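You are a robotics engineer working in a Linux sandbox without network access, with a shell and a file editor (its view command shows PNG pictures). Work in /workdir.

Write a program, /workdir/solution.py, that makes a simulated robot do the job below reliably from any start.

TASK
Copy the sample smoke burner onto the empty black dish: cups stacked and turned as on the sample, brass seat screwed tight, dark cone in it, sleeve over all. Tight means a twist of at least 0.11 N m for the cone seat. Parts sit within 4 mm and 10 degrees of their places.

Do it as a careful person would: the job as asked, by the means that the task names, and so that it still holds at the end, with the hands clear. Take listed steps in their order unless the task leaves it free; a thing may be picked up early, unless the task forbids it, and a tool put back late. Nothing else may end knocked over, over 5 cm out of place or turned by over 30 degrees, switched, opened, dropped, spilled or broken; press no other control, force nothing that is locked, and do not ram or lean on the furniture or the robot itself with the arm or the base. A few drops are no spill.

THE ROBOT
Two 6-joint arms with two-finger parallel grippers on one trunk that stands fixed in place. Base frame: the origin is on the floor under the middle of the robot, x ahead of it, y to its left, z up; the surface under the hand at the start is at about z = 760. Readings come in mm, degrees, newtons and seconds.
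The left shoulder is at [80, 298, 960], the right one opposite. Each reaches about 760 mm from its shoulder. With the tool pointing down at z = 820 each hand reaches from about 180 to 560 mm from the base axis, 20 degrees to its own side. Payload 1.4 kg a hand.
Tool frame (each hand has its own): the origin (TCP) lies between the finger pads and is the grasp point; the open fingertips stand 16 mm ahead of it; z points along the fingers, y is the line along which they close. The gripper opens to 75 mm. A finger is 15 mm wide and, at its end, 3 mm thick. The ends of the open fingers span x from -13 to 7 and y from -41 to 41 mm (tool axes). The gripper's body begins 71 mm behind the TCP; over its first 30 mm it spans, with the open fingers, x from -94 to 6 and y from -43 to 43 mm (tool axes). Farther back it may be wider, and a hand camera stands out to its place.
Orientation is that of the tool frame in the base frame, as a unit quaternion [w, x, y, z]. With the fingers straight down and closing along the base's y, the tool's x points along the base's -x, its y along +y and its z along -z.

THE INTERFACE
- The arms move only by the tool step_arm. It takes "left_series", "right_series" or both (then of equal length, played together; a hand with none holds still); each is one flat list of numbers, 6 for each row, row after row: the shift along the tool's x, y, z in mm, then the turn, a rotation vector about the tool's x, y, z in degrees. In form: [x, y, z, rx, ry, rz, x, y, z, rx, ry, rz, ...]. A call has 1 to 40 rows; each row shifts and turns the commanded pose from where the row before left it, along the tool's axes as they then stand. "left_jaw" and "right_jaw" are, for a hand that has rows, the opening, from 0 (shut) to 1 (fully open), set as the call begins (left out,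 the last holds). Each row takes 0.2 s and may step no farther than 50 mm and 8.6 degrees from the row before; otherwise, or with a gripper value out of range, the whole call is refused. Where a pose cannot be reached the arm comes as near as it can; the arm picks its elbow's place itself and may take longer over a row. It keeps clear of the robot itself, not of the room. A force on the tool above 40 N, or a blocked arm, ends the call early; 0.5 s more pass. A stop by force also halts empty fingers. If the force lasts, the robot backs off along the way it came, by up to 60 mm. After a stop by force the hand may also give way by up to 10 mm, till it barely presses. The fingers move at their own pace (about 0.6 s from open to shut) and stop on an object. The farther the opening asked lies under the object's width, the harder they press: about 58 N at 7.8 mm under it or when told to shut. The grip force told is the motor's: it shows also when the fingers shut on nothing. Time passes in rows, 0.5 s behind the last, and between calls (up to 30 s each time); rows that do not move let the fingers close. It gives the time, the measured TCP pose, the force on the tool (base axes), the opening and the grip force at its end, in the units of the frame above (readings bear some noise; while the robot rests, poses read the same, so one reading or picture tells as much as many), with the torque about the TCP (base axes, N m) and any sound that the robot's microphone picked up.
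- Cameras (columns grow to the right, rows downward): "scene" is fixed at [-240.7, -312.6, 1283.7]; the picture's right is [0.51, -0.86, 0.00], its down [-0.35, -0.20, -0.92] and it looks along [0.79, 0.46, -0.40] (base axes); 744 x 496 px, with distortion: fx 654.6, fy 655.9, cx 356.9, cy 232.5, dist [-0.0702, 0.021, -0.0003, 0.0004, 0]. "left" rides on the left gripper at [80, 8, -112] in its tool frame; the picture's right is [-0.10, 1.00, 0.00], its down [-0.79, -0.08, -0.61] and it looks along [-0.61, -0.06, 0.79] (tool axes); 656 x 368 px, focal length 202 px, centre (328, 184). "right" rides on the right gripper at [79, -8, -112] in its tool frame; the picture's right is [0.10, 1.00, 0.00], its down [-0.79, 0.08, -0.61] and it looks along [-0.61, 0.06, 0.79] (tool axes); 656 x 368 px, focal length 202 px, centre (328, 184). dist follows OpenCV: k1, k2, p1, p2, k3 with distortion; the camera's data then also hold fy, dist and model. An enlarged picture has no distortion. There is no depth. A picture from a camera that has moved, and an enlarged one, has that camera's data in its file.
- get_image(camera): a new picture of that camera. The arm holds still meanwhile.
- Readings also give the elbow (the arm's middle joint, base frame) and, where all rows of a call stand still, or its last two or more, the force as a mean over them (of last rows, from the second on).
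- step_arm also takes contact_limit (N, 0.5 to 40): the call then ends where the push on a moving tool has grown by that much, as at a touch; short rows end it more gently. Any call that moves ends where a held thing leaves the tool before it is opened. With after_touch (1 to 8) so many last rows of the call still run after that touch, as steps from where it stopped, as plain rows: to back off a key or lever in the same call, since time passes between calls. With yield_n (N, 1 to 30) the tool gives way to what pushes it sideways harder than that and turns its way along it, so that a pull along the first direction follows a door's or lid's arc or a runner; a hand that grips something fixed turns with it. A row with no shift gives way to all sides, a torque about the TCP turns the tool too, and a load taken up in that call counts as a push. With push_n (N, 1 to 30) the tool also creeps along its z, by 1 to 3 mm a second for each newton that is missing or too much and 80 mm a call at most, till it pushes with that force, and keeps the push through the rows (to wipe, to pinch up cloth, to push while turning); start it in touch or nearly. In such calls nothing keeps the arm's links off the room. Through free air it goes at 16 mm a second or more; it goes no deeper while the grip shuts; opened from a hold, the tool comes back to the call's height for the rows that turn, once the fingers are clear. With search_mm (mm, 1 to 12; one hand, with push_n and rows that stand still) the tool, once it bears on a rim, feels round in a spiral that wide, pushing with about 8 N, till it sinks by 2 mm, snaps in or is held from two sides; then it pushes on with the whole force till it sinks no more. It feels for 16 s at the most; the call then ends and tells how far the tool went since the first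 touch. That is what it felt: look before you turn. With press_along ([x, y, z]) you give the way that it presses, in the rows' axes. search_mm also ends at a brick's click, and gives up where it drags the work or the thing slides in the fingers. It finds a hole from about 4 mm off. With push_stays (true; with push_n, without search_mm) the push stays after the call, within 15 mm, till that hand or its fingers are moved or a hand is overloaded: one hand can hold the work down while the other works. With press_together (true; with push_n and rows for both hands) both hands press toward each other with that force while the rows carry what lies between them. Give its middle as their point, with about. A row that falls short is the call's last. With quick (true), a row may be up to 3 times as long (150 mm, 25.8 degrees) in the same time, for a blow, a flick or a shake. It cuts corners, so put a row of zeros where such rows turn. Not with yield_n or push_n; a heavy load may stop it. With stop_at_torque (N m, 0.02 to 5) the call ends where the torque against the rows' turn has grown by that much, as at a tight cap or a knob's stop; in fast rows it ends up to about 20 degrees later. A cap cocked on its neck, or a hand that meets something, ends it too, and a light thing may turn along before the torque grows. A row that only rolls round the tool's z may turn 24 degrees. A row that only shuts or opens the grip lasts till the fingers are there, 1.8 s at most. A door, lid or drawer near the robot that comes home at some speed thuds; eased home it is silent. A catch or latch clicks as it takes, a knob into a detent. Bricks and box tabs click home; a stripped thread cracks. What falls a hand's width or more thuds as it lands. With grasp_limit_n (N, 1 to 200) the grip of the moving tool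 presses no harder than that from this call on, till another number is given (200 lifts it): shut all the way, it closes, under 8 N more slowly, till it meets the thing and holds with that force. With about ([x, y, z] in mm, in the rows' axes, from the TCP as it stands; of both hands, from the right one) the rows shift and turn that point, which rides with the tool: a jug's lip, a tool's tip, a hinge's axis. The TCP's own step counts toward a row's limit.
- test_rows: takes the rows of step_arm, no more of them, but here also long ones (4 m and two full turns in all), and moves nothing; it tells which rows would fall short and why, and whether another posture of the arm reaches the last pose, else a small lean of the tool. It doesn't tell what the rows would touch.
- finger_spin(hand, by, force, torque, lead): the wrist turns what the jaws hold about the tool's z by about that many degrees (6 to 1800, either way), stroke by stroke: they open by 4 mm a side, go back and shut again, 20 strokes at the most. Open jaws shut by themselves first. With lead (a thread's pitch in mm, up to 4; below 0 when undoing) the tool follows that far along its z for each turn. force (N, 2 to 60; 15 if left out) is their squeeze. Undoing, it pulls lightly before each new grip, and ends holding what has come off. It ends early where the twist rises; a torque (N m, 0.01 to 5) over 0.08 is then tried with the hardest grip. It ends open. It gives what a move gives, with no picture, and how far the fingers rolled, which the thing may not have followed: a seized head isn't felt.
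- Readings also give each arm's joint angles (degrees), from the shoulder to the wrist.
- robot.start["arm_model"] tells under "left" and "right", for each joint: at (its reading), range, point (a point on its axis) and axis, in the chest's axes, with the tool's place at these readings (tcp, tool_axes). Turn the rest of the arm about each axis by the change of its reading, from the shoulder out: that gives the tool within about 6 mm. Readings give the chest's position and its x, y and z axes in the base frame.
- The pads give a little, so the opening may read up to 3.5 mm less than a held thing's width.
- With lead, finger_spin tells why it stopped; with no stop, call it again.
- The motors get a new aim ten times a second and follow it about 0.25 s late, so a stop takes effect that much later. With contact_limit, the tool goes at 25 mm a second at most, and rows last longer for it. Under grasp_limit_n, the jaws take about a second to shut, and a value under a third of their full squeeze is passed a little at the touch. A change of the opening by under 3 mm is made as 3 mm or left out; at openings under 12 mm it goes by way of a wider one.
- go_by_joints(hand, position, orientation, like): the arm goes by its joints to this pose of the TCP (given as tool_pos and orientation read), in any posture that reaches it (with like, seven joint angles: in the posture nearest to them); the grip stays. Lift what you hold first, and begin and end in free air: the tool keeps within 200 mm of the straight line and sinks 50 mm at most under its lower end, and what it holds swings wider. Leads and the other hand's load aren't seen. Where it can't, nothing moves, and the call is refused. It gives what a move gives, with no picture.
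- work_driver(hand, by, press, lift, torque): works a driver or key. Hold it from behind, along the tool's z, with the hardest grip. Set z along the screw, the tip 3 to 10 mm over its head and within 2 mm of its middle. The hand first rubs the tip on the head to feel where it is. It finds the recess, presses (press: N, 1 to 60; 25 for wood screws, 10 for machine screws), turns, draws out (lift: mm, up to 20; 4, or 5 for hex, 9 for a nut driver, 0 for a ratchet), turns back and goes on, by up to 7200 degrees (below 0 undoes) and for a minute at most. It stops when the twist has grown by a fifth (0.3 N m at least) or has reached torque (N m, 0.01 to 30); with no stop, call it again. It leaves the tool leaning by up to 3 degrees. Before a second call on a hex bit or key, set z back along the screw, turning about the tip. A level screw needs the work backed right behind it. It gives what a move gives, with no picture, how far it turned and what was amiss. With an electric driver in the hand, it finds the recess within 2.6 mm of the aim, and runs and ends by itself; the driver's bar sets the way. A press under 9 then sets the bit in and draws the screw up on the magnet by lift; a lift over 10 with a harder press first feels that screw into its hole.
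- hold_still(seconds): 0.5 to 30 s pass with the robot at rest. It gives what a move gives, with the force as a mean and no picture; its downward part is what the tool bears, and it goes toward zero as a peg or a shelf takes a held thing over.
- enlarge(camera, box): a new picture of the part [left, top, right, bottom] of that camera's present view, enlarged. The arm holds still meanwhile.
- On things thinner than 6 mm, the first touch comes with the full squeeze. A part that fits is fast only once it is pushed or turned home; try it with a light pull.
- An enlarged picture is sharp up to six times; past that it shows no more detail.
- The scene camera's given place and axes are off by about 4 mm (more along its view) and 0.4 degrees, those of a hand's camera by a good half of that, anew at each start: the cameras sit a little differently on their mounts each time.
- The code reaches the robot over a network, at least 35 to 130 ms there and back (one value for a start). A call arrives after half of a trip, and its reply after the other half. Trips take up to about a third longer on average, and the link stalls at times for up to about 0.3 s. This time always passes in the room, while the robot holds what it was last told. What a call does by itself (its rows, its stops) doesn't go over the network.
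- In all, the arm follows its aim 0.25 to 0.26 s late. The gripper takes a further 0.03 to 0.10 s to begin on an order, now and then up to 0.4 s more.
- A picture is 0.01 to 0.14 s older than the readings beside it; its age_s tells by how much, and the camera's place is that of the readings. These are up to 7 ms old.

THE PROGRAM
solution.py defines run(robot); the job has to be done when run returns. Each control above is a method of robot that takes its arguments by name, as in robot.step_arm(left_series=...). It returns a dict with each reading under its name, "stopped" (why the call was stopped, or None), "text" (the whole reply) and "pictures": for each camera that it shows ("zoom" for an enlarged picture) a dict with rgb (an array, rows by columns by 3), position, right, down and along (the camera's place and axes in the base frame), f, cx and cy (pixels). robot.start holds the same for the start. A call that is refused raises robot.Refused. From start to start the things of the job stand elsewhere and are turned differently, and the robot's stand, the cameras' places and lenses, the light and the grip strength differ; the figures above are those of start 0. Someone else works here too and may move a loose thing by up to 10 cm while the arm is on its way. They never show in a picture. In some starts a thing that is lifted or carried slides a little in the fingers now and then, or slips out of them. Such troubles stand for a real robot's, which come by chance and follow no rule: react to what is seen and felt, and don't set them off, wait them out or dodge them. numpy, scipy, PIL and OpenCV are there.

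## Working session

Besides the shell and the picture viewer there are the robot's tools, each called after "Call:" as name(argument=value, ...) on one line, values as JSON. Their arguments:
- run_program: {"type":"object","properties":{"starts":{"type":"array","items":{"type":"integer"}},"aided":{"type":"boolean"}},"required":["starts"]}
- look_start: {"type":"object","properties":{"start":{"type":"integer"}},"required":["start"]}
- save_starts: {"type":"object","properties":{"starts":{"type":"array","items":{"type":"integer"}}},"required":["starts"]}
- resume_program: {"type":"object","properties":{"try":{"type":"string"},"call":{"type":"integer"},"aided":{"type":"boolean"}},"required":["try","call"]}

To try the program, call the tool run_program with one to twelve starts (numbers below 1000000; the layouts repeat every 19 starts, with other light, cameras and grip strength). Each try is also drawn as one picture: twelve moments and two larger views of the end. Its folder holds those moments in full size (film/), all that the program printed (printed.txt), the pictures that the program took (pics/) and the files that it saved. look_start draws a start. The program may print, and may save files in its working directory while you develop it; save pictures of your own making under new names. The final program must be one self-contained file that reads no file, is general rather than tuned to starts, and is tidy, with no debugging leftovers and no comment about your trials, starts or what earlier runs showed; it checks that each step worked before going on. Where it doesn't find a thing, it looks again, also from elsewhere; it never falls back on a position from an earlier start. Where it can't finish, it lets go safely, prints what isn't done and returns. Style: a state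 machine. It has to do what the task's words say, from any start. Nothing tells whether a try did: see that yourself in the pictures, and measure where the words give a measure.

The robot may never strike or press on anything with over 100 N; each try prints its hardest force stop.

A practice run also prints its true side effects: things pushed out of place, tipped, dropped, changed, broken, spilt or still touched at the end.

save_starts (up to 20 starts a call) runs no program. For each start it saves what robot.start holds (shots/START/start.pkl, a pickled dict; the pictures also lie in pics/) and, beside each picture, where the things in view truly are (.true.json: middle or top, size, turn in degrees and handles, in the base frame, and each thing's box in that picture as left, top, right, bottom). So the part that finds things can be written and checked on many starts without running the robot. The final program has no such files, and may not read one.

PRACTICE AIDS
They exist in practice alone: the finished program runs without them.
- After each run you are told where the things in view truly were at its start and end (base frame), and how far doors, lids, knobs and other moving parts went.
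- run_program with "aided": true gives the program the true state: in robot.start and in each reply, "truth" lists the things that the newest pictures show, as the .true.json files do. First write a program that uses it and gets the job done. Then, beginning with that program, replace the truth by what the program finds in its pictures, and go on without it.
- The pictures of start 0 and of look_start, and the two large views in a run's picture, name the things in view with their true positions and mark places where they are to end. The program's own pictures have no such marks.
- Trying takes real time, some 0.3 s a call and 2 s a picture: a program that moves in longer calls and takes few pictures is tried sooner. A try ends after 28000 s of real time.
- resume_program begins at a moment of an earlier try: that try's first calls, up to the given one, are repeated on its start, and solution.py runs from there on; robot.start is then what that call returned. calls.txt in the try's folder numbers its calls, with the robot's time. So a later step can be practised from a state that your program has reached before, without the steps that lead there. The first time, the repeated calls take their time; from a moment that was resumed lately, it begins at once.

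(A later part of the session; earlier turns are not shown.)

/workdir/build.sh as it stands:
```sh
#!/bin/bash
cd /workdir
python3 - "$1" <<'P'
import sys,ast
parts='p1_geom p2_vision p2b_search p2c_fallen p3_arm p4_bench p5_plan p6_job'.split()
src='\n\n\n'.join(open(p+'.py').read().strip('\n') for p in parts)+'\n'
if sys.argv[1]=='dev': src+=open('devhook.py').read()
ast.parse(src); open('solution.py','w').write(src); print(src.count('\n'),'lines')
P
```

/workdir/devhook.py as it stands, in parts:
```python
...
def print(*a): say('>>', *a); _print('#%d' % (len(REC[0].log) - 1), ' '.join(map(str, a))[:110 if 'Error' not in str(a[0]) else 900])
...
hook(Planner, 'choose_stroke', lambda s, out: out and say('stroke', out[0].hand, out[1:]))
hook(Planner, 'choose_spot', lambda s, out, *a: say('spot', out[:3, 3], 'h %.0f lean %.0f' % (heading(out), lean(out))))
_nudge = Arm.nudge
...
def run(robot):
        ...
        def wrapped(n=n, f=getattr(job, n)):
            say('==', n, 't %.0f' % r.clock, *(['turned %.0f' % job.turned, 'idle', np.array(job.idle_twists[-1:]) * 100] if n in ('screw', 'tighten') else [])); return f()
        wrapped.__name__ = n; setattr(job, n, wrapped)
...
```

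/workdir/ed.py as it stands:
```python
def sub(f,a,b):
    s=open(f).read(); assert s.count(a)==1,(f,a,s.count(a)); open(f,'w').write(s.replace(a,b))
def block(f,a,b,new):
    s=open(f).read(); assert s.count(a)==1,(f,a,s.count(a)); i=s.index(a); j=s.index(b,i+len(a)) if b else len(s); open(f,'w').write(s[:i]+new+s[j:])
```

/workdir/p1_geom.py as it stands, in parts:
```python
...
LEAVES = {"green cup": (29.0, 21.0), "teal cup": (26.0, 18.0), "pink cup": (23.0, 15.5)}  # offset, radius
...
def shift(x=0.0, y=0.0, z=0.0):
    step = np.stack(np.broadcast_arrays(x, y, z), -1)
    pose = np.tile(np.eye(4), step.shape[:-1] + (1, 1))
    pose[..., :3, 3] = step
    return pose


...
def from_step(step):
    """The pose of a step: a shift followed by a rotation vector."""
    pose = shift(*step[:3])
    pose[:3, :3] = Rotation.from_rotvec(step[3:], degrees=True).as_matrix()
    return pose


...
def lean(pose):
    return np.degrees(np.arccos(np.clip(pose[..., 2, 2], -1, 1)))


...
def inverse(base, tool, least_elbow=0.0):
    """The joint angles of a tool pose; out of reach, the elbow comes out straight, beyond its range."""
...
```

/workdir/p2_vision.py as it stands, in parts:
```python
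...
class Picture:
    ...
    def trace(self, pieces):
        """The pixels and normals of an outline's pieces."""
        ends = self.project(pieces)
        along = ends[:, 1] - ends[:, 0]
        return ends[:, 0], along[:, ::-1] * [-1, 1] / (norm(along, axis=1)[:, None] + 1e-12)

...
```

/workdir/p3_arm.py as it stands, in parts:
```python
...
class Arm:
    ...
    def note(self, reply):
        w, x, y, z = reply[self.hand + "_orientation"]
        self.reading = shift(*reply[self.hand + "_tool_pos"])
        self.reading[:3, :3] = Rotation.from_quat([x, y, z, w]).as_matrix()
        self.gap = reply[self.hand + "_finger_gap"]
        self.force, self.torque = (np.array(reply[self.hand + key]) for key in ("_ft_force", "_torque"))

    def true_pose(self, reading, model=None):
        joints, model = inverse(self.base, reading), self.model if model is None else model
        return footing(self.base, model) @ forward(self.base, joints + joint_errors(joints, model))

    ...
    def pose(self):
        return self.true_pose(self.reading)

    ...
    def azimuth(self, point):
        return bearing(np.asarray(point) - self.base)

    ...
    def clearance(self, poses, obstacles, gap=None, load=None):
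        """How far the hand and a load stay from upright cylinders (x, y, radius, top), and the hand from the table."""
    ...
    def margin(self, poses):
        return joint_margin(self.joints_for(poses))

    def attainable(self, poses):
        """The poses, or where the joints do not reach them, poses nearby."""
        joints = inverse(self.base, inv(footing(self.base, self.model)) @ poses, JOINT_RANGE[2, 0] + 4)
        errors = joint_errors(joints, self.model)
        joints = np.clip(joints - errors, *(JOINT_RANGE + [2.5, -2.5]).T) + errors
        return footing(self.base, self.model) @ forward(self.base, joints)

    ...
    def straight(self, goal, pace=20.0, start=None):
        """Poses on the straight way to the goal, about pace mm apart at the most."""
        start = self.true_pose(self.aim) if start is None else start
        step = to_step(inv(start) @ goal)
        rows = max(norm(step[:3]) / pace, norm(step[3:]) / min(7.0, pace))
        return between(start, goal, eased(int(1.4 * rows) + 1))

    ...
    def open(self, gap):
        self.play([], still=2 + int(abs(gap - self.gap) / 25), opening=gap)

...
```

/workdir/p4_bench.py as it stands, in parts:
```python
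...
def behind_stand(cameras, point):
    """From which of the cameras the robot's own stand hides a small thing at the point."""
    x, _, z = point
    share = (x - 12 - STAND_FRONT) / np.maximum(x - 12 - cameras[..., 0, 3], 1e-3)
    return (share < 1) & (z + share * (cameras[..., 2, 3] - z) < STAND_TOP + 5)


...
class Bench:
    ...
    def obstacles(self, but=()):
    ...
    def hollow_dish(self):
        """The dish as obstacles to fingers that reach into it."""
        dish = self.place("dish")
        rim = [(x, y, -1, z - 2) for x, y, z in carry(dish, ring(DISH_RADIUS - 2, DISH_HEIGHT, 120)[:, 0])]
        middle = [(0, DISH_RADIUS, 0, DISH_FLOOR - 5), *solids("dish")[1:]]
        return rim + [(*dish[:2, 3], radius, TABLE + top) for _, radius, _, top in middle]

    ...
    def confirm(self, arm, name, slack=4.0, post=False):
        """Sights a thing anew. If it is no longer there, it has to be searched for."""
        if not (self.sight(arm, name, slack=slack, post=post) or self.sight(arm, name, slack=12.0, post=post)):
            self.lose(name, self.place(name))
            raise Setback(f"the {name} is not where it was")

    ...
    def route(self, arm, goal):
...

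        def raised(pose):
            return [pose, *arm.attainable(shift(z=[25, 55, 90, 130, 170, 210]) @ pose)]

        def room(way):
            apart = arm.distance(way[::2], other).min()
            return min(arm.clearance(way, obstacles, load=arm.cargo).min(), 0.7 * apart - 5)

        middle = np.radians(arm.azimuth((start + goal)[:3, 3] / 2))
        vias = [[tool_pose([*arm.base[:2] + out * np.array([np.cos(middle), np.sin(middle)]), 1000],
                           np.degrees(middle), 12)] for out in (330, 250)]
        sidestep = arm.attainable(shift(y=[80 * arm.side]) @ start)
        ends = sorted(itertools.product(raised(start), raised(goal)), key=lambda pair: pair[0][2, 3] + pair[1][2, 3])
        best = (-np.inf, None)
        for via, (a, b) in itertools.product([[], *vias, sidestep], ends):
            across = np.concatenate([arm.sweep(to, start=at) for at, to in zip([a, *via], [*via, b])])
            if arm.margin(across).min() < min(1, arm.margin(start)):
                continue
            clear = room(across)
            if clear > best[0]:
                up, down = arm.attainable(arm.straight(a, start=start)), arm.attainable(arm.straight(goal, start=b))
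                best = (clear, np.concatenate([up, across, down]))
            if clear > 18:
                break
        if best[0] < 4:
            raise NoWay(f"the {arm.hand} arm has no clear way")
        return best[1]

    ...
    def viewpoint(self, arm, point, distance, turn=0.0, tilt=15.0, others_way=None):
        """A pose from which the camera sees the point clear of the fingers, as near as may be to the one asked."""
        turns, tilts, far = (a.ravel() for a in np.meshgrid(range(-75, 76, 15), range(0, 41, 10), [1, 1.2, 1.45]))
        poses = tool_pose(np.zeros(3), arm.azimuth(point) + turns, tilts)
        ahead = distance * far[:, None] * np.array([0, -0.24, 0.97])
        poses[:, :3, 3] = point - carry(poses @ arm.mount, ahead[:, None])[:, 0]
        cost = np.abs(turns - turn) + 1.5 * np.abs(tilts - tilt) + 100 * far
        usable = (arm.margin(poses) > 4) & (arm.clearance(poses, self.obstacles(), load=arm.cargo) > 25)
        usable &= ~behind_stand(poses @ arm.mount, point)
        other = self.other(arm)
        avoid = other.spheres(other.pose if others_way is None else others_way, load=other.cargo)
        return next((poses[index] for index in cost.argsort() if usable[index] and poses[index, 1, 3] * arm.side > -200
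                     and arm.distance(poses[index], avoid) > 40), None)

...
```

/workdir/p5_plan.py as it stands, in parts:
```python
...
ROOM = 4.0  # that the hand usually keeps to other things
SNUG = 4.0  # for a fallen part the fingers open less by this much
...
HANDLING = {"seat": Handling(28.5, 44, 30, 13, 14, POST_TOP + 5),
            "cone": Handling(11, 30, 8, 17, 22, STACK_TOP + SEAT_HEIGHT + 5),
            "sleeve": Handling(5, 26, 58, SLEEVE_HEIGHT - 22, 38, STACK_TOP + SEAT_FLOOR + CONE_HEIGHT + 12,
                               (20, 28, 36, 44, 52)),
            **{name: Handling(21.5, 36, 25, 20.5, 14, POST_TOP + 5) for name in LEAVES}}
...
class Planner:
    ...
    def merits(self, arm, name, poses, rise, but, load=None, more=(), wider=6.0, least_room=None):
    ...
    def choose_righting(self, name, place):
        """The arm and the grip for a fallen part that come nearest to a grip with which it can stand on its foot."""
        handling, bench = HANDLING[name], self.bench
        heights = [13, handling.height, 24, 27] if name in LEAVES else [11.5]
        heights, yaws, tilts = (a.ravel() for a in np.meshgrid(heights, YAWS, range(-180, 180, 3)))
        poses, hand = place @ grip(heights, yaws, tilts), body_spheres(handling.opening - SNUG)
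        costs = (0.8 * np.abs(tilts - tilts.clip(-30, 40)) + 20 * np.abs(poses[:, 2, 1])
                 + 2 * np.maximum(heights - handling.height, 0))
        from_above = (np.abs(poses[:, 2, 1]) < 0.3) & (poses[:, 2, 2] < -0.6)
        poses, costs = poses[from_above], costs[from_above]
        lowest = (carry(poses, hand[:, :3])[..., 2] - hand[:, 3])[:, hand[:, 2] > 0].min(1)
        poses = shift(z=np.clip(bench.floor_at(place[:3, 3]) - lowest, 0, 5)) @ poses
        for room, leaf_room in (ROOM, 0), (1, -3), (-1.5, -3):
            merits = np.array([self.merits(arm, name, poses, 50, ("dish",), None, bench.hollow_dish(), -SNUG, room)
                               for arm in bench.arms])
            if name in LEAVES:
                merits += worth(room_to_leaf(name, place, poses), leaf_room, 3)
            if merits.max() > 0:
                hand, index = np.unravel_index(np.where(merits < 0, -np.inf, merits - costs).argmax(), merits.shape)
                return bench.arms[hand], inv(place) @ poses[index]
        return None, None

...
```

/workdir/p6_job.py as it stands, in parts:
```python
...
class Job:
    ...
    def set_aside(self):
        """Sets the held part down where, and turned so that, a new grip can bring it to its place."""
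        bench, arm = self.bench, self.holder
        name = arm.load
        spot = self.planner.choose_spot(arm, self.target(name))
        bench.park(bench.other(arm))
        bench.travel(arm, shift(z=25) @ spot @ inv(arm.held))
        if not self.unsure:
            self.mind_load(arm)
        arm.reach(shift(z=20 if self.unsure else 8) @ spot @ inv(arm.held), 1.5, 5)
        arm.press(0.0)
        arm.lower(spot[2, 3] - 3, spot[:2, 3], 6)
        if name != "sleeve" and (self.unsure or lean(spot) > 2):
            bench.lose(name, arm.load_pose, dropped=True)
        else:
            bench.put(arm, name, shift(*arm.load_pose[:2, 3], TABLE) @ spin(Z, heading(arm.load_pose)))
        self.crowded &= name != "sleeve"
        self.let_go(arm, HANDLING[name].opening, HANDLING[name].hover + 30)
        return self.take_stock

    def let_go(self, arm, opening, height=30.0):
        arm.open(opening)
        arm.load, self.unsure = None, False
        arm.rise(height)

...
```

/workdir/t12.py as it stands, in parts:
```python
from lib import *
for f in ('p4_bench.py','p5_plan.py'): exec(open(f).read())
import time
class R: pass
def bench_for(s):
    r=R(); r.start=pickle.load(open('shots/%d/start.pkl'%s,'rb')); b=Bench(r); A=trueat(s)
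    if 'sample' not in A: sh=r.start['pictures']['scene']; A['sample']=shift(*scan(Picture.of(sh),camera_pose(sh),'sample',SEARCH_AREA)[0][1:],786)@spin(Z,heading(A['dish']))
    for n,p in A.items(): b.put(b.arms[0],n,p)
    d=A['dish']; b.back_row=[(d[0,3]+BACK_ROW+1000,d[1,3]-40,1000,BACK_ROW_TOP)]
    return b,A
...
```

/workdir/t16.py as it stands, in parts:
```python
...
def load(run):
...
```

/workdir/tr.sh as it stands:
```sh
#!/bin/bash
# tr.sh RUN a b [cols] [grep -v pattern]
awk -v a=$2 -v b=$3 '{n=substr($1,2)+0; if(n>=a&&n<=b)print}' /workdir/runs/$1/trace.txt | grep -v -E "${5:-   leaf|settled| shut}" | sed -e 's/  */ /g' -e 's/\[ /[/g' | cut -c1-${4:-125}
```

View /workdir/v/m.png

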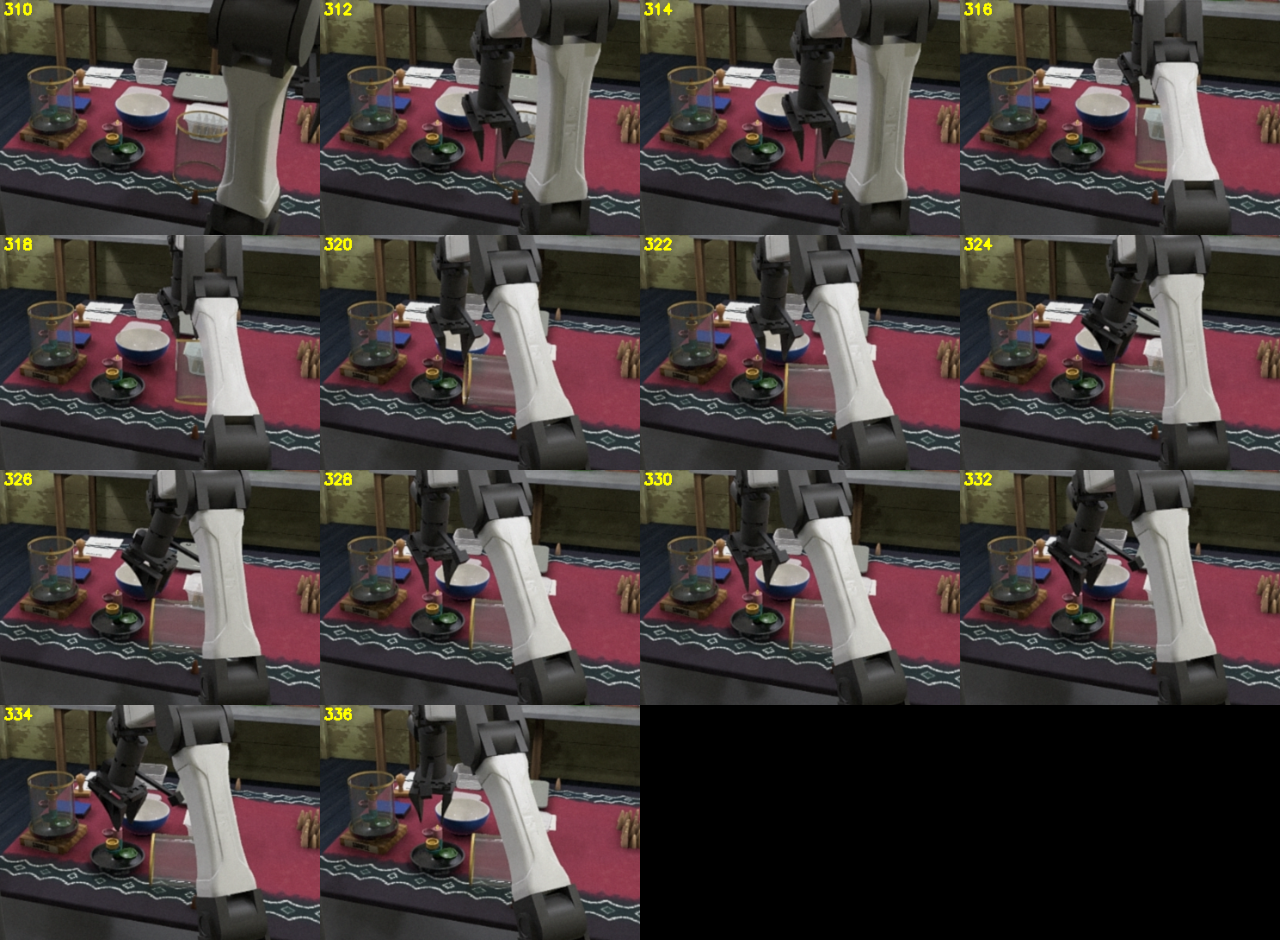

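```bash
cd /workdir && cat > t41.py <<'P'
from t12 import *
import ast
log=pickle.load(open('runs/032_start53/log.pkl','rb'))
r=R(); r.start=pickle.load(open('shots/15/start.pkl','rb')); r.start.update({k:v for k,v in log[0][2].items() if k!='pictures'})
b=Bench(r); arm=b.arms[1]
t=open('runs/032_start53/trace.txt').read().split('models')[1].split('real')[0].replace('array','np.array'); arm.model=eval(t)[1]; print(arm.model)
np.set_printoptions(precision=1,suppress=True,linewidth=170)
for c in (315,319):
    arm.note(log[c-4][2]); T=arm.reading.copy(); rows=np.reshape(log[c][1]['right_series'],(-1,6)); print('gap',arm.gap)
    for row in rows:
        T=T@from_step(row); P=arm.true_pose(T)
        print(c,P[:3,3],'lean %.0f'%(180-lean(P)),'clear',arm.clearance(P[None],[(443,-227,58.2,900)],arm.gap))
P
python3 t41.py
```

```text
[-0.   0.7  0.2  4.8 -1.1  2.2  1.4  0.2 -0.2 18.4  7.4 -7.3 -0.3 -1.1]
gap 44.1
315 [ 324.  -177.   902.2] lean 10 clear [35.7]
315 [ 324.  -177.   914.7] lean 10 clear [42.1]
315 [ 332.7 -175.3  919.6] lean 10 clear [36.9]
315 [ 345.5 -173.   926.6] lean 10 clear [30.3]
315 [ 361.7 -170.6  934.9] lean 9 clear [25.3]
315 [ 380.3 -168.6  943.6] lean 8 clear [28.1]
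315 [ 399.9 -167.4  951.8] lean 7 clear [35.8]
315 [ 419.  -167.6  958.6] lean 6 clear [42.7]
315 [ 436.6 -169.1  963.7] lean 6 clear [47.8]
315 [ 451.4 -172.   966.6] lean 5 clear [50.8]
315 [ 463.1 -175.7  967.7] lean 4 clear [51.8]
315 [ 471.6 -179.9  967.3] lean 3 clear [51.4]
315 [ 477.3 -184.   966. ] lean 2 clear [50.1]
315 [ 480.7 -187.4  964.5] lean 2 clear [48.4]
315 [ 482.6 -189.9  963.2] lean 2 clear [47.]
315 [ 485.1 -189.2  956. ] lean 2 clear [40.1]
315 [ 489.3 -188.   944. ] lean 1 clear [28.1]
315 [ 494.7 -186.5  928.4] lean 1 clear [13.5]
315 [ 500.9 -184.7  910.7] lean 1 clear [8.3]
315 [ 507.1 -183.   893.1] lean 1 clear [14.5]
315 [ 512.6 -181.5  877.5] lean 1 clear [20.1]
315 [ 516.8 -180.3  865.5] lean 1 clear [24.5]
315 [ 519.3 -179.6  858.3] lean 1 clear [27.1]
315 [ 519.3 -179.6  858.3] lean 1 clear [27.1]
gap 44.1
319 [ 551.9 -172.9  900. ] lean 12 clear [56.4]
319 [ 549.7 -162.6  902.3] lean 12 clear [60.8]
319 [ 544.7 -145.4  905.8] lean 14 clear [63.6]
319 [ 535.8 -124.   909.2] lean 16 clear [68.1]
319 [ 523.4 -102.3  911.6] lean 17 clear [74.]
319 [509.5 -83.6 912.7] lean 19 clear [79.6]
319 [497.2 -70.1 912.7] lean 21 clear [83.9]
319 [489.4 -62.8 912.3] lean 21 clear [86.5]
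319 [489.4 -62.8 912.3] lean 21 clear [86.5]
319 [489.4 -62.8 912.3] lean 21 clear [86.5]
```

```bash
cd /workdir && cat > t41.py <<'P'
from t12 import *
log=pickle.load(open('runs/032_start53/log.pkl','rb'))
r=R(); r.start=pickle.load(open('shots/15/start.pkl','rb')); r.start.update({k:v for k,v in log[0][2].items() if k!='pictures'})
b=Bench(r); arm=b.arms[1]
t=open('runs/032_start53/trace.txt').read().split('models')[1].split('real')[0].replace('array','np.array'); arm.model=eval(t)[1]
np.set_printoptions(precision=1,suppress=True,linewidth=170)
T=arm.reading.copy()
for c,(n,k,rep) in enumerate(log[:324]):
    if 'right_series' not in k: continue
    for row in np.reshape(k['right_series'],(-1,6)):
        T=T@from_step(row); P=arm.true_pose(T)
        if c in (315,319): print(c,P[:3,3],'lean %.0f'%(180-lean(P)),'clear',arm.clearance(P[None],[(443,-227,58.2,900)],arm.gap), inverse(arm.base,T))
    arm.note(rep)
    if c>300: print(c,'reading',arm.pose[:3,3],inverse(arm.base,arm.reading),'cmd',inverse(arm.base,T), rep['right_joint angles'])
    if rep['stopped']: T=arm.reading.copy()
P
python3 t41.py
```

```text
302 reading [ 471.9 -103.8  920.5] [27.  38.5 63.7 66.2  9.2 47.7] cmd [27.2 39.5 62.2 66.9  9.5 48.1] [27.0, 38.5, 0.0, 63.8, 66.1, 80.8, -47.7]
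306 reading [ 269.5 -380.  1000.6] [-23.6 -11.8 108.4  69.7   3.6  11.8] cmd [-23.4 -11.8 108.5  69.3   3.2  11.1] [-23.6, -11.9, 0.0, 108.5, 69.6, 86.4, -11.8]
311 reading [ 324.1 -177.   889.7] [ 25.    3.3 119.9  41.9   1.7  -2. ] cmd [ 24.9   3.9 119.9  41.8   1.8  -1.8] [25.0, 3.3, 0.0, 119.9, 41.8, 88.3, 2.0]
315 [ 324.1 -177.3  899.7] lean 10 clear [34.4] [ 24.9   3.  117.8  44.7   1.8  -1.8]
315 [ 324.2 -177.3  912.2] lean 10 clear [40.2] [ 24.9   2.2 115.6  47.6   1.8  -1.8]
315 [ 332.9 -175.5  917.1] lean 10 clear [35.6] [ 24.5   4.1 112.5  49.2   1.8  -1.2]
315 [ 345.8 -173.2  923.9] lean 9 clear [28.9] [ 24.    6.9 107.8  51.5   1.8  -0.4]
315 [ 362.1 -170.7  932.1] lean 9 clear [22.9] [ 23.3  10.6 101.7  54.6   1.8   0.6]
315 [ 380.7 -168.7  940.7] lean 8 clear [25.2] [22.5 14.9 94.4 58.2  1.8  1.8]
315 [ 400.3 -167.5  948.7] lean 7 clear [32.7] [21.6 19.7 86.3 62.3  1.8  3.2]
315 [ 419.5 -167.6  955.4] lean 6 clear [39.5] [20.6 24.6 77.8 66.7  1.7  4.6]
315 [ 437.1 -169.1  960.3] lean 5 clear [44.4] [19.7 29.6 69.4 71.   1.7  6.1]
315 [ 452.  -171.9  963.2] lean 4 clear [47.3] [18.7 34.3 61.5 75.1  1.7  7.6]
315 [ 463.7 -175.7  964.2] lean 3 clear [48.3] [17.8 38.4 54.7 78.7  1.7  8.9]
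315 [ 472.2 -179.9  963.7] lean 3 clear [47.9] [17.  41.7 49.2 81.5  1.6 10.1]
315 [ 477.9 -183.9  962.4] lean 2 clear [46.6] [16.4 44.2 45.4 83.6  1.6 11.1]
315 [ 481.3 -187.4  960.9] lean 1 clear [44.9] [15.9 45.8 43.  84.8  1.6 11.9]
315 [ 483.1 -189.8  959.6] lean 1 clear [43.5] [15.6 46.6 41.8 85.5  1.6 12.4]
315 [ 485.6 -189.2  952.4] lean 1 clear [36.5] [15.6 47.  42.8 84.2  1.6 12.4]
315 [ 489.7 -188.   940.4] lean 1 clear [24.5] [15.6 47.9 44.  82.2  1.6 12.3]
315 [ 495.  -186.5  924.7] lean 1 clear [10.1] [15.6 49.3 45.2 79.8  1.6 12.3]
315 [ 501.1 -184.8  907. ] lean 1 clear [8.4] [15.6 51.1 45.9 77.4  1.6 12.3]
315 [ 507.1 -183.2  889.3] lean 0 clear [14.5] [15.6 53.2 46.  75.3  1.6 12.3]
315 [ 512.5 -181.7  873.6] lean 0 clear [20.] [15.7 55.4 45.6 73.7  1.6 12.3]
315 [ 516.6 -180.5  861.6] lean 0 clear [24.3] [15.7 57.2 45.  72.6  1.6 12.3]
315 [ 519.1 -179.8  854.4] lean 0 clear [26.9] [15.7 58.3 44.5 72.1  1.6 12.2]
315 [ 519.1 -179.8  854.4] lean 0 clear [26.9] [15.7 58.3 44.5 72.1  1.6 12.2]
315 reading [ 551.9 -172.9  900. ] [15.7 53.3 42.8 67.3  0.6 12.1] cmd [15.7 58.3 44.5 72.1  1.6 12.2] [15.7, 53.3, 0.0, 42.7, 67.4, 89.4, -12.1]
319 [ 519.1 -179.8  854.4] lean 0 clear [26.9] [15.7 58.3 44.5 72.1  1.6 12.2]
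319 [ 517.4 -169.5  856.7] lean 1 clear [28.3] [16.9 57.4 45.5 71.1  1.6 11. ]
319 [ 513.  -152.2  860.4] lean 2 clear [30.7] [18.9 55.5 48.  69.1  1.6  9. ]
319 [ 504.8 -130.8  864.7] lean 4 clear [35.6] [21.5 52.6 52.1 66.1  1.7  6.4]
319 [ 492.9 -109.   868.6] lean 6 clear [42.2] [24.3 49.1 57.5 62.3  1.7  3.5]
319 [479.4 -90.3 871.7] lean 8 clear [49.4] [27.  45.5 63.  58.6  1.8  0.9]
319 [467.2 -76.9 873.6] lean 9 clear [55.8] [29.  42.6 67.6 55.5  1.8 -1.2]
319 [459.5 -69.6 874.5] lean 10 clear [59.8] [30.2 40.8 70.3 53.7  1.8 -2.4]
319 [459.5 -69.6 874.5] lean 10 clear [59.8] [30.2 40.8 70.3 53.7  1.8 -2.4]
319 [459.5 -69.6 874.5] lean 10 clear [59.8] [30.2 40.8 70.3 53.7  1.8 -2.4]
319 reading [459.9 -69.2 873.6] [30.1 41.  70.3 53.5  2.1 -2.1] cmd [30.2 40.8 70.3 53.7  1.8 -2.4] [30.1, 41.0, 0.0, 70.2, 53.7, 87.9, 2.2]
323 reading [ 472.6 -118.4  875.5] [21.9 31.3 86.3 43.7 17.4 45.9] cmd [21.6 31.1 86.9 43.9 16.9 46.1] [21.9, 31.2, 0.0, 86.5, 43.6, 72.5, -45.9]
```

```bash
cd /workdir && python3 - <<'P'
from ed import *
sub('p4_bench.py','''        middle = np.radians(arm.azimuth((start + goal)[:3, 3] / 2))
''','''        def room_on_leg(way, foot):
            """Near the joints' limits a way up or down is slanted, and may pass nearer to things than its foot."""
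            at_foot, *on_way = arm.clearance(np.array([foot, *way]), obstacles, load=arm.cargo)
            return min(on_way) + max(21 - at_foot, 0)

        middle = np.radians(arm.azimuth((start + goal)[:3, 3] / 2))
''')
sub('p4_bench.py','''            clear = room(across)
            if clear > best[0]:
                up, down = arm.attainable(arm.straight(a, start=start)), arm.attainable(arm.straight(goal, start=b))
                best = (clear, np.concatenate([up, across, down]))
            if clear > 18:
                break
''','''            clear = room(across)
            if clear > best[0]:
                up, down = arm.attainable(arm.straight(a, start=start)), arm.attainable(arm.straight(goal, start=b))
                clear = min(clear, room_on_leg(up, start), room_on_leg(down, goal))
            if clear > best[0]:
                best = (clear, np.concatenate([up, across, down]))
            if clear > 18:
                break
''')
sub('p4_bench.py','''        usable = (arm.margin(poses) > 4) & (arm.clearance(poses, self.obstacles(), load=arm.cargo) > 25)
        usable &= ~behind_stand(poses @ arm.mount, point)
''','''        usable = (arm.margin(poses) > 4) & ~behind_stand(poses @ arm.mount, point)
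        for way_down in arm.attainable(shift(z=[[0], [40], [80]]) @ poses):
            usable &= arm.clearance(way_down, self.obstacles(), load=arm.cargo) > 25
''')
sub('p6_job.py','''        self.let_go(arm, HANDLING[name].opening, HANDLING[name].hover + 30)
        return self.take_stock
''','''        self.let_go(arm, HANDLING[name].opening, HANDLING[name].hover + 30)
        if name == "sleeve":
            bench.confirm(arm, name, 6.0)
        return self.take_stock
''')
P
for d in runs/02[3-9]_* runs/03*; do if [ -f $d/trace.txt ]; then grep -B400 "left the tool; the commanded pose" $d/trace.txt | awk -v d=$d '/ grip /{g=$3} /!!.*left the tool/{print d, $1, g, $7,$8}' ; fi; done | sed 's/runs.//' | tr '\n' ';'; echo; grep -l "left the tool" runs/028*/printed.txt; echo; for a in "032_start51 339 420" "032_start51 690 900" "032_start9 320 600" "032_start11 321 560"; do echo "-- $a"; ./tr.sh $a 110 "   leaf|settled|cand|scene| view| NO |lower|dish OK" | grep -E "examine|righting|>>|shut|spot|fit_fallen" | cut -c1-100 | head -34; done
```

```text
023_start10 #155  6 (right;023_start2 #113  6 (right;025_start27 #149 teal 5 (right;025_start27 #272 seat 5 (right;025_start36 #248 seat 4 (right;025_start37 #195 pink 10 (left;027_start53 #246 seat 12 (right;027_start61 #150 teal 7 (left;032_start53 #250 seat 5 (right;
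runs/028_start63/printed.txt
runs/028_start68/printed.txt

-- 032_start51 339 420
#339 >> STAGED seat green cup [0.7 -1.9 6.9]
#348 examine seat [485.0 -16.2 770.0] False [451.0 49.8 855.3] lean 0 
#358 fit_fallen 0.30 lean 94 low 7 [0.44, 0.37, 0.36]
#360 fit_fallen 0.25 lean 101 low 5 [0.5, 0.44, 0.37]
#362 fit_fallen 0.25 lean 101 low 5 [0.5, 0.44, 0.37]
#362 examine seat [493.0 13.8 770.0] False [451.0 49.8 855.3] lean 0 
#368 fit_fallen 0.64 lean 2 low 29 [0.45, 0.41, 0.37]
#368 examine seat [451.2 16.8 793.9] True [450.8 14.5 789.1] lean 2 lying
#368 righting left rel 15 tool 14
#380 l shut 28.2
#381 spot [321.0 259.8 760.0] h -160 lean 0
#398 fit_fallen 0.84 lean 0 low 0 [0.82, 0.81, 0.41]
#399 examine seat [320.9 259.7 770.0] True [320.1 259.6 760.3] lean 0 
#407 l shut 28.2
-- 032_start51 690 900
#690 >> STAGED cone pink cup [0.7 -1.0 18.6]
#698 examine cone [452.3 16.7 794.0] False [453.0 49.7 855.4] lean 0 
#700 examine cone [423.0 50.4 818.0] False [453.0 49.7 855.4] lean 0 
#706 fit_fallen 0.71 lean 1 low 76 [0.73, 0.66, 0.35]
#706 examine cone [453.6 76.7 842.0] True [453.8 76.4 836.4] lean 1 lying
#706 righting right rel 33 tool 34
#716 r shut 23.4
#718 >> pick_up: the fingers missed the cone
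#729 fit_fallen 0.21 lean 152 low -7 [0.6, 0.0, 0.0]
#731 fit_fallen 0.20 lean 156 low -7 [0.6, 0.0, 0.0]
#733 fit_fallen 0.20 lean 156 low -7 [0.6, 0.25, 0.0]
#733 examine cone [539.8 16.4 770.0] False [453.8 76.4 836.4] lean 1 
#741 fit_fallen 0.31 lean 12 low 1 [0.5, 0.46, 0.0]
#743 fit_fallen 0.31 lean 12 low 1 [0.5, 0.46, 0.0]
#745 fit_fallen 0.31 lean 12 low 1 [0.5, 0.46, 0.0]
#745 examine cone [547.8 94.4 770.0] False [453.8 76.4 836.4] lean 1 
#747 examine cone [452.3 16.7 794.0] False [453.8 76.4 836.4] lean 1 
#749 examine cone [423.0 50.4 818.0] False [453.8 76.4 836.4] lean 1 
#755 fit_fallen 0.71 lean 1 low 76 [0.74, 0.69, 0.35]
#755 examine cone [453.6 76.7 842.0] True [453.4 76.4 836.1] lean 1 lying
#755 righting right rel 33 tool 34
#772 r shut 24.0
#774 >> pick_up: the fingers missed the cone
#785 fit_fallen 0.18 lean 29 low -2 [0.47, 0.16, 0.0]
#787 fit_fallen 0.20 lean 151 low -2 [0.47, 0.16, 0.04]
#789 fit_fallen 0.23 lean 50 low 2 [0.47, 0.18, 0.16]
#789 examine cone [539.4 16.4 770.0] False [453.4 76.4 836.1] lean 1 
#797 fit_fallen 0.30 lean 7 low -0 [0.47, 0.4, 0.0]
#799 fit_fallen 0.30 lean 7 low -0 [0.47, 0.4, 0.0]
#801 fit_fallen 0.30 lean 7 low -0 [0.47, 0.4, 0.0]
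#801 examine cone [549.4 94.4 770.0] False [453.4 76.4 836.1] lean 1 
#803 examine cone [452.3 16.7 794.0] False [453.4 76.4 836.1] lean 1 
#805 examine cone [423.0 50.4 818.0] False [453.4 76.4 836.1] lean 1 
#811 fit_fallen 0.70 lean 1 low 76 [0.73, 0.64, 0.31]
-- 032_start9 320 600
#320 >> STAGED seat green cup [0.7 -0.0 4.5]
#330 fit_fallen 0.14 lean 121 low 8 [0.41, 0.28, 0.0]
#332 examine seat [405.3 53.5 770.0] False [381.3 113.5 854.9] lean 0 
#340 fit_fallen 0.15 lean 109 low 7 [0.41, 0.25, 0.0]
#342 examine seat [419.3 71.5 770.0] False [381.3 113.5 854.9] lean 0 
#345 examine seat [293.3 261.5 770.0] False [381.3 113.5 854.9] lean 0 
#351 fit_fallen 0.27 lean 39 low 24 [0.41, 0.4, 0.26]
#353 examine seat [380.4 80.5 793.5] False [381.3 113.5 854.9] lean 0 
#359 fit_fallen 0.16 lean 178 low 40 [0.47, 0.44, 0.27]
#361 fit_fallen 0.16 lean 178 low 40 [0.47, 0.44, 0.27]
#363 fit_fallen 0.16 lean 178 low 40 [0.47, 0.44, 0.27]
#363 examine seat [351.4 114.4 817.5] False [381.3 113.5 854.9] lean 0 
#365 examine seat [382.1 140.5 841.5] False [381.3 113.5 854.9] lean 0 
#372 examine seat [393.3 27.5 770.0] False [381.3 113.5 854.9] lean 0 
#375 examine seat [363.3 231.5 770.0] False [381.3 113.5 854.9] lean 0 
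#378 examine seat [247.3 211.5 770.0] False [381.3 113.5 854.9] lean 0 
#384 examine seat [431.3 411.5 770.0] False [381.3 113.5 854.9] lean 0 
#388 examine seat [435.3 359.5 770.0] False [381.3 113.5 854.9] lean 0 
#489 >> search: cannot find the seat
#499 fit_fallen 0.13 lean 77 low 7 [0.38, 0.31, 0.0]
#501 fit_fallen 0.14 lean 75 low 6 [0.38, 0.31, 0.04]
#503 fit_fallen 0.14 lean 75 low 6 [0.38, 0.31, 0.04]
#503 examine seat [405.3 53.5 770.0] False [381.3 113.5 854.9] lean 0 
#511 fit_fallen 0.14 lean 141 low 6 [0.4, 0.24, 0.0]
#513 fit_fallen 0.14 lean 121 low 8 [0.4, 0.24, 0.06]
#515 fit_fallen 0.14 lean 121 low 8 [0.4, 0.24, 0.06]
#515 examine seat [417.3 67.5 770.0] False [381.3 113.5 854.9] lean 0 
#518 examine seat [293.3 261.5 770.0] False [381.3 113.5 854.9] lean 0 
#524 fit_fallen 0.38 lean 178 low 37 [0.48, 0.42, 0.34]
#526 fit_fallen 0.67 lean 3 low 29 [0.75, 0.48, 0.42]
#526 examine seat [380.4 80.5 793.5] True [379.8 79.4 789.1] lean 3 lying
#526 righting left rel 3 tool 5
#543 l shut 28.0
#544 spot [251.3 113.5 760.0] h -140 lean 0
-- 032_start11 321 560
#321 >> STAGED seat pink cup [-2.1 1.9 6.4]
#328 examine seat [375.7 4.6 770.0] False [325.7 26.6 855.4] lean 0 
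#332 examine seat [421.7 48.6 770.0] False [325.7 26.6 855.4] lean 0 
#336 examine seat [324.6 -6.3 794.0] False [325.7 26.6 855.4] lean 0 
#340 examine seat [295.8 27.7 818.0] False [325.7 26.6 855.4] lean 0 
#346 fit_fallen 0.18 lean 27 low 75 [0.5, 0.41, 0.3]
#348 fit_fallen 0.18 lean 27 low 75 [0.5, 0.44, 0.41]
#350 fit_fallen 0.18 lean 27 low 75 [0.5, 0.44, 0.41]
#350 examine seat [326.7 53.6 842.0] False [325.7 26.6 855.4] lean 0 
#356 examine seat [349.7 6.6 770.0] False [325.7 26.6 855.4] lean 0 
#362 examine seat [391.7 -5.4 770.0] False [325.7 26.6 855.4] lean 0 
#366 examine seat [191.7 -273.4 770.0] False [325.7 26.6 855.4] lean 0 
#480 >> search: cannot find the seat
#486 examine seat [375.7 4.6 770.0] False [325.7 26.6 855.4] lean 0 
#490 examine seat [423.7 48.6 770.0] False [325.7 26.6 855.4] lean 0 
#494 examine seat [324.6 -6.3 794.0] False [325.7 26.6 855.4] lean 0 
#498 examine seat [295.8 27.7 818.0] False [325.7 26.6 855.4] lean 0 
#504 fit_fallen 0.71 lean 3 low 76 [0.64, 0.56, 0.4]
#504 examine seat [326.7 53.6 842.0] True [326.7 52.8 836.8] lean 3 lying
#504 righting left rel 6 tool 9
#517 l shut 28.3
#518 spot [265.7 166.6 760.0] h 160 lean 0
#536 fit_fallen 0.77 lean 0 low -0 [0.81, 0.8, 0.68]
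#537 examine seat [267.8 167.0 770.0] True [263.7 168.4 759.6] lean 0 
#550 l shut 28.3
```

```bash
cd /workdir && python3 - <<'P'
from ed import *
sub('p5_plan.py','''        heights = [13, handling.height, 24, 27] if name in LEAVES else [11.5]
''','''        heights = [13, handling.height, 24, 27] if name in LEAVES else [11.5 if lean(place) > 30 else handling.height]
''')
sub('p5_plan.py','''            merits = np.array([self.merits(arm, name, poses, 50, ("dish",), None, bench.hollow_dish(), -SNUG, room)
                               for arm in bench.arms])
''','''            merits = np.min([[self.merits(arm, name, poses, 50, ("dish",), None, bench.hollow_dish(), wider, room)
                              for arm in bench.arms] for wider in (-SNUG, handling.width - handling.opening)], 0)
''')
P
cat t30.py | head -40; time python3 t30.py 40 | tail -12; python3 t12.py | cut -c1-170 | head -20
```

```text
from t12 import *
import sys, multiprocessing as mp
COM={'cone':[0,0,11.],'seat':[0,0,11.]}
def rest(name,P,floor=TABLE):
    pts=np.concatenate(bodies(name))-COM.get(name,[9,0,9.]); Rm=P.copy(); Rm[:3,3]=0
    c=carry(P,[COM.get(name,[9,0,9.])])[0]
    for step in (3,1,.3):
        for _ in range(200):
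            C=np.array([np.eye(4)]+[spin(Z,a)@spin(X,step)@spin(Z,-a) for a in range(0,360,15)])@Rm
            h=-carry(C,pts)[...,2].min(-1); i=h.argmin()
            if h[i]>h[0]-1e-3: break
            Rm=C[i]
    return shift(c[0],c[1],floor+h[i])@Rm@shift(*-np.array(COM.get(name,[9,0,9.])))
TG={'green cup':shift(z=18),'teal cup':shift(z=42)@spin(Z,-90),'pink cup':shift(z=66)@spin(Z,180),'seat':shift(z=90),'cone':shift(z=103)}
def one(k):
    rng=np.random.default_rng(k); s=k%19; b,A=bench_for(s); P=Planner(b); names=list(TG); name=names[k%5]
    for n in names[:k%5]: b.standing.pop(n); b.built[n]=TG[n]
    src=b.place(name); b.lose(name,src); dish=b.place('dish')
    for _ in range(999):
        u=rng.random(); xy=src[:2,3]*u+dish[:2,3]*(1-u)+rng.normal(size=2)*30
        pose=shift(*xy,800); pose[:3,:3]=Rotation.random(random_state=rng).as_matrix(); pose=rest(name,pose,b.floor_at(np.r_[xy,0]))
        pts=carry(pose,np.concatenate(bodies(name)))
        ob=[(x,y,max(r,2.2),t) for x,y,r,t in b.obstacles(('dish',))+b.hollow_dish() if t>TABLE+6]
        if lean(pose)>10 and xy[0]>dish[0,3]-195 and all((np.hypot(pts[:,0]-x,pts[:,1]-y)>r).all() for x,y,r,t in ob): break
    out=f'{k} {name} d{norm(xy-dish[:2,3]):.0f} x{xy[0]-dish[0,3]:.0f} {lean(pose):.0f}'; t=time.time()
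    for rnd in range(5):
        try:
            try: arm,hold=P.choose_righting(name,pose)
            except Setback: out+=' (tight)'; arm,hold=P.choose_righting(name,pose)
            arm.load,arm.held=name,inv(hold); b.lost[name]=pose; spot=P.choose_spot(arm,TG[name]); arm.load=None
        except Setback as e: return out+' !! '+str(e)[:18]
        pose=rest(name,spot); out+=f' >{arm.hand[0]}{lean(spot):.0f}:{lean(pose):.0f}'
        if lean(pose)<5: return out
    return out+' !! loop'
if __name__=='__main__':
    with mp.Pool(2) as pool: Rs=pool.map(one,range(int(sys.argv[1])))
    print(sum('!!' not in r for r in Rs),'of',len(Rs),'rounds',Counter(r.count('>') for r in Rs if '!!' not in r))
    print(' | '.join(r for r in Rs if '!!' in r or r.count('>')>2)); print(' | '.join([r for r in Rs if '!!' not in r][:12]))
 0 | gree l  53 t20 | teal l  51 t28 | pink l  52 t20 | seat l  47 t20 [l t12 120] | cone l  50 t28 | slee r  43 t52 0s
 1 | gree r -70 t36 ->rl 49 | teal l  50 t28 | pink l  52 t28 | seat l  45 t28 [l t36 100] | cone l  49 t28 | slee r  42 t52 3s
 2 | gree r  54 t20 | teal r  52 t20 | pink r  51 t12 | seat r  39 t43 [r t20 120] | cone l  45 t43 | slee r  51 t28 0s
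 3 | gree r  52 t20 | teal l  51 t28 | pink r  52 t20 | seat r  47 t20 [r t28 120] | cone r  50 t20 | slee r  48 t36 0s
 4 | gree r  52 t28 | teal l -170 t20 ->ll 51 | pink l  38 t43 | seat r  46 t28 [r t28 80] | cone l  50 t28 | slee r  46 t44 3s
 5 | gree r  52 t20 | teal r  43 t20 | pink r  51 t20 | seat r  46 t28 [r t28 100] | cone r  50 t20 | slee r  48 t36 0s
 6 | gree r  52 t20 | teal r  41 t 0 | pink r  53 t12 | seat r  48 t20 [r t20 120] | cone r  52 t20 | slee r  52 t28 0s
 7 | gree l  53 t20 | teal l  53 t20 | pink r  43 t12 | seat l  49 t20 [r t20 120] | cone l  52 t20 | slee r  52 t28 0s
 8 | gree r  52 t20 | teal r  49 t20 | pink l  43 t 0 | seat r  48 t20 [r t20 120] | cone l  47 t36 | slee r  49 t36 0s
 9 | gree l  49 t 0 | teal l  54 t20 | pink l  54 t20 | seat l  48 t20 [l t20 120] | cone l  44 t 0 | slee r  48 t36 0s
10 | gree r  52 t20 | teal l  52 t20 | pink r  48 t 0 | seat r  49 t20 [r t20 120] | cone r  38 t 0 | slee r  52 t28 0s
11 | gree r  39 t 0 | teal l  53 t20 | pink r  52 t20 | seat l  38 t12 [l t20 120] | cone l  52 t20 | slee r  51 t28 0s
12 | gree r  52 t20 | teal l  52 t20 | pink r  51 t20 | seat r  49 t20 [r t20 120] | cone r  52 t20 | slee r  49 t36 0s
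13 | gree l  53 t20 | teal l  52 t20 | pink r -102 t 0 ->rl 51 | seat l  47 t20 [l t20 100] | cone l  52 t20 | slee r  47 t36 3s
14 | gree r  48 t 0 | teal r  49 t20 | pink l  51 t20 | seat r  49 t20 [r t20 120] | cone r  52 t20 | slee r  52 t20 0s
15 | gree r  44 t36 | teal l  52 t28 | pink l  51 t28 | seat r  48 t20 [r t28 120] | cone r  51 t20 | slee r  48 t36 0s
16 | gree r  45 t 0 | teal r  53 t20 | pink r  51 t20 | seat r  36 t43 [r t20 120] | cone r  52 t20 | slee r  52 t28 0s
17 | gree r  53 t20 | teal l  47 t 0 | pink l  48 t 0 | seat r  47 t28 [l t12 120] | cone r  49 t20 | slee r  49 t36 0s
18 | gree l  52 t20 | teal l  52 t20 | pink l  53 t20 | seat l  48 t20 [l t20 120] | cone l  52 t20 | slee r  46 t44 0smultiprocessing.pool.RemoteTraceback: 
"""
Traceback (most recent call last):
ValueError: not enough values to unpack (expected 2, got 0)

During handling of the above exception, another exception occurred:

Traceback (most recent call last):
  File "/workdir/t30.py", line 30, in one
    arm.load,arm.held=name,inv(hold); b.lost[name]=pose; spot=P.choose_spot(arm,TG[name]); arm.load=None
                           ~~~^^^^^^
numpy.linalg.LinAlgError: 0-dimensional array given. Array must be at least two-dimensional
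"""

The above exception was the direct cause of the following exception:

Traceback (most recent call last):
  File "/workdir/t30.py", line 36, in <module>
    with mp.Pool(2) as pool: Rs=pool.map(one,range(int(sys.argv[1])))
                                ~~~~~~~~^^^^^^^^^^^^^^^^^^^^^^^^^^^^^
numpy.linalg.LinAlgError: 0-dimensional array given. Array must be at least two-dimensional

real	1m32.775s
user	2m46.825s
sys	0m1.114s
```

```bash
cd /workdir && python3 - <<'P'
from ed import *
sub('t30.py','''            try: arm,hold=P.choose_righting(name,pose)
            except Setback: out+=' (tight)'; arm,hold=P.choose_righting(name,pose)
''','''            arm,hold=P.choose_righting(name,pose)
            if arm is None: return out+' !! no grip'
''')
P
export OMP_NUM_THREADS=1; time python3 t30.py 60 2>&1 | head -2; cp p5_plan.py /tmp/p5.keep; sed -i 's/for wider in (-SNUG, handling.width - handling.opening)\]/for wider in (-SNUG,)]/' p5_plan.py; python3 t30.py 60 2>&1 | head -2; cp /tmp/p5.keep p5_plan.py; grep -n "for wider" p5_plan.py
```

```text
53 of 60 rounds Counter({1: 38, 2: 15})
11 teal cup d70 x24 90 !! no grip | 19 cone d103 x-24 101 !! no grip | 21 teal cup d181 x-50 90 !! no grip | 29 cone d77 x31 101 !! no grip | 32 pink cup d199 x-72 180 !! no grip | 42 pink cup d141 x-130 90 !! no grip | 48 seat d32 x31 180 !! no grip
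54 of 60 rounds Counter({1: 38, 2: 15, 3: 1})
11 teal cup d70 x24 90 !! no grip | 19 cone d103 x-24 101 !! no grip | 21 teal cup d181 x-50 90 !! no grip | 29 cone d77 x31 101 !! no grip | 32 pink cup d199 x-72 180 !! no grip | 42 pink cup d141 x-130 90 !! no grip | 48 seat d32 x31 180 >l130:180 >l95:90 >l5:0
131:                              for arm in bench.arms] for wider in (-SNUG, handling.width - handling.opening)], 0)
real	2m30.568s
user	4m34.983s
sys	0m1.451s
```

```bash
cd /workdir && python3 - <<'P'
from ed import *
sub('p5_plan.py','''            merits = np.min([[self.merits(arm, name, poses, 50, ("dish",), None, bench.hollow_dish(), wider, room)
                              for arm in bench.arms] for wider in (-SNUG, handling.width - handling.opening)], 0)
''','''            open_and_shut = (-SNUG, room), (handling.width - handling.opening, room - ROOM)
            merits = np.min([[self.merits(arm, name, poses, 50, ("dish",), None, bench.hollow_dish(), *fingers)
                              for arm in bench.arms] for fingers in open_and_shut], 0)
''')
P
./build.sh dev && cat e10.py >> solution.py && python3 -c "import ast;ast.parse(open('solution.py').read())"; awk 'length>120' p[1-6]*.py
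```

```text
2520 lines
```

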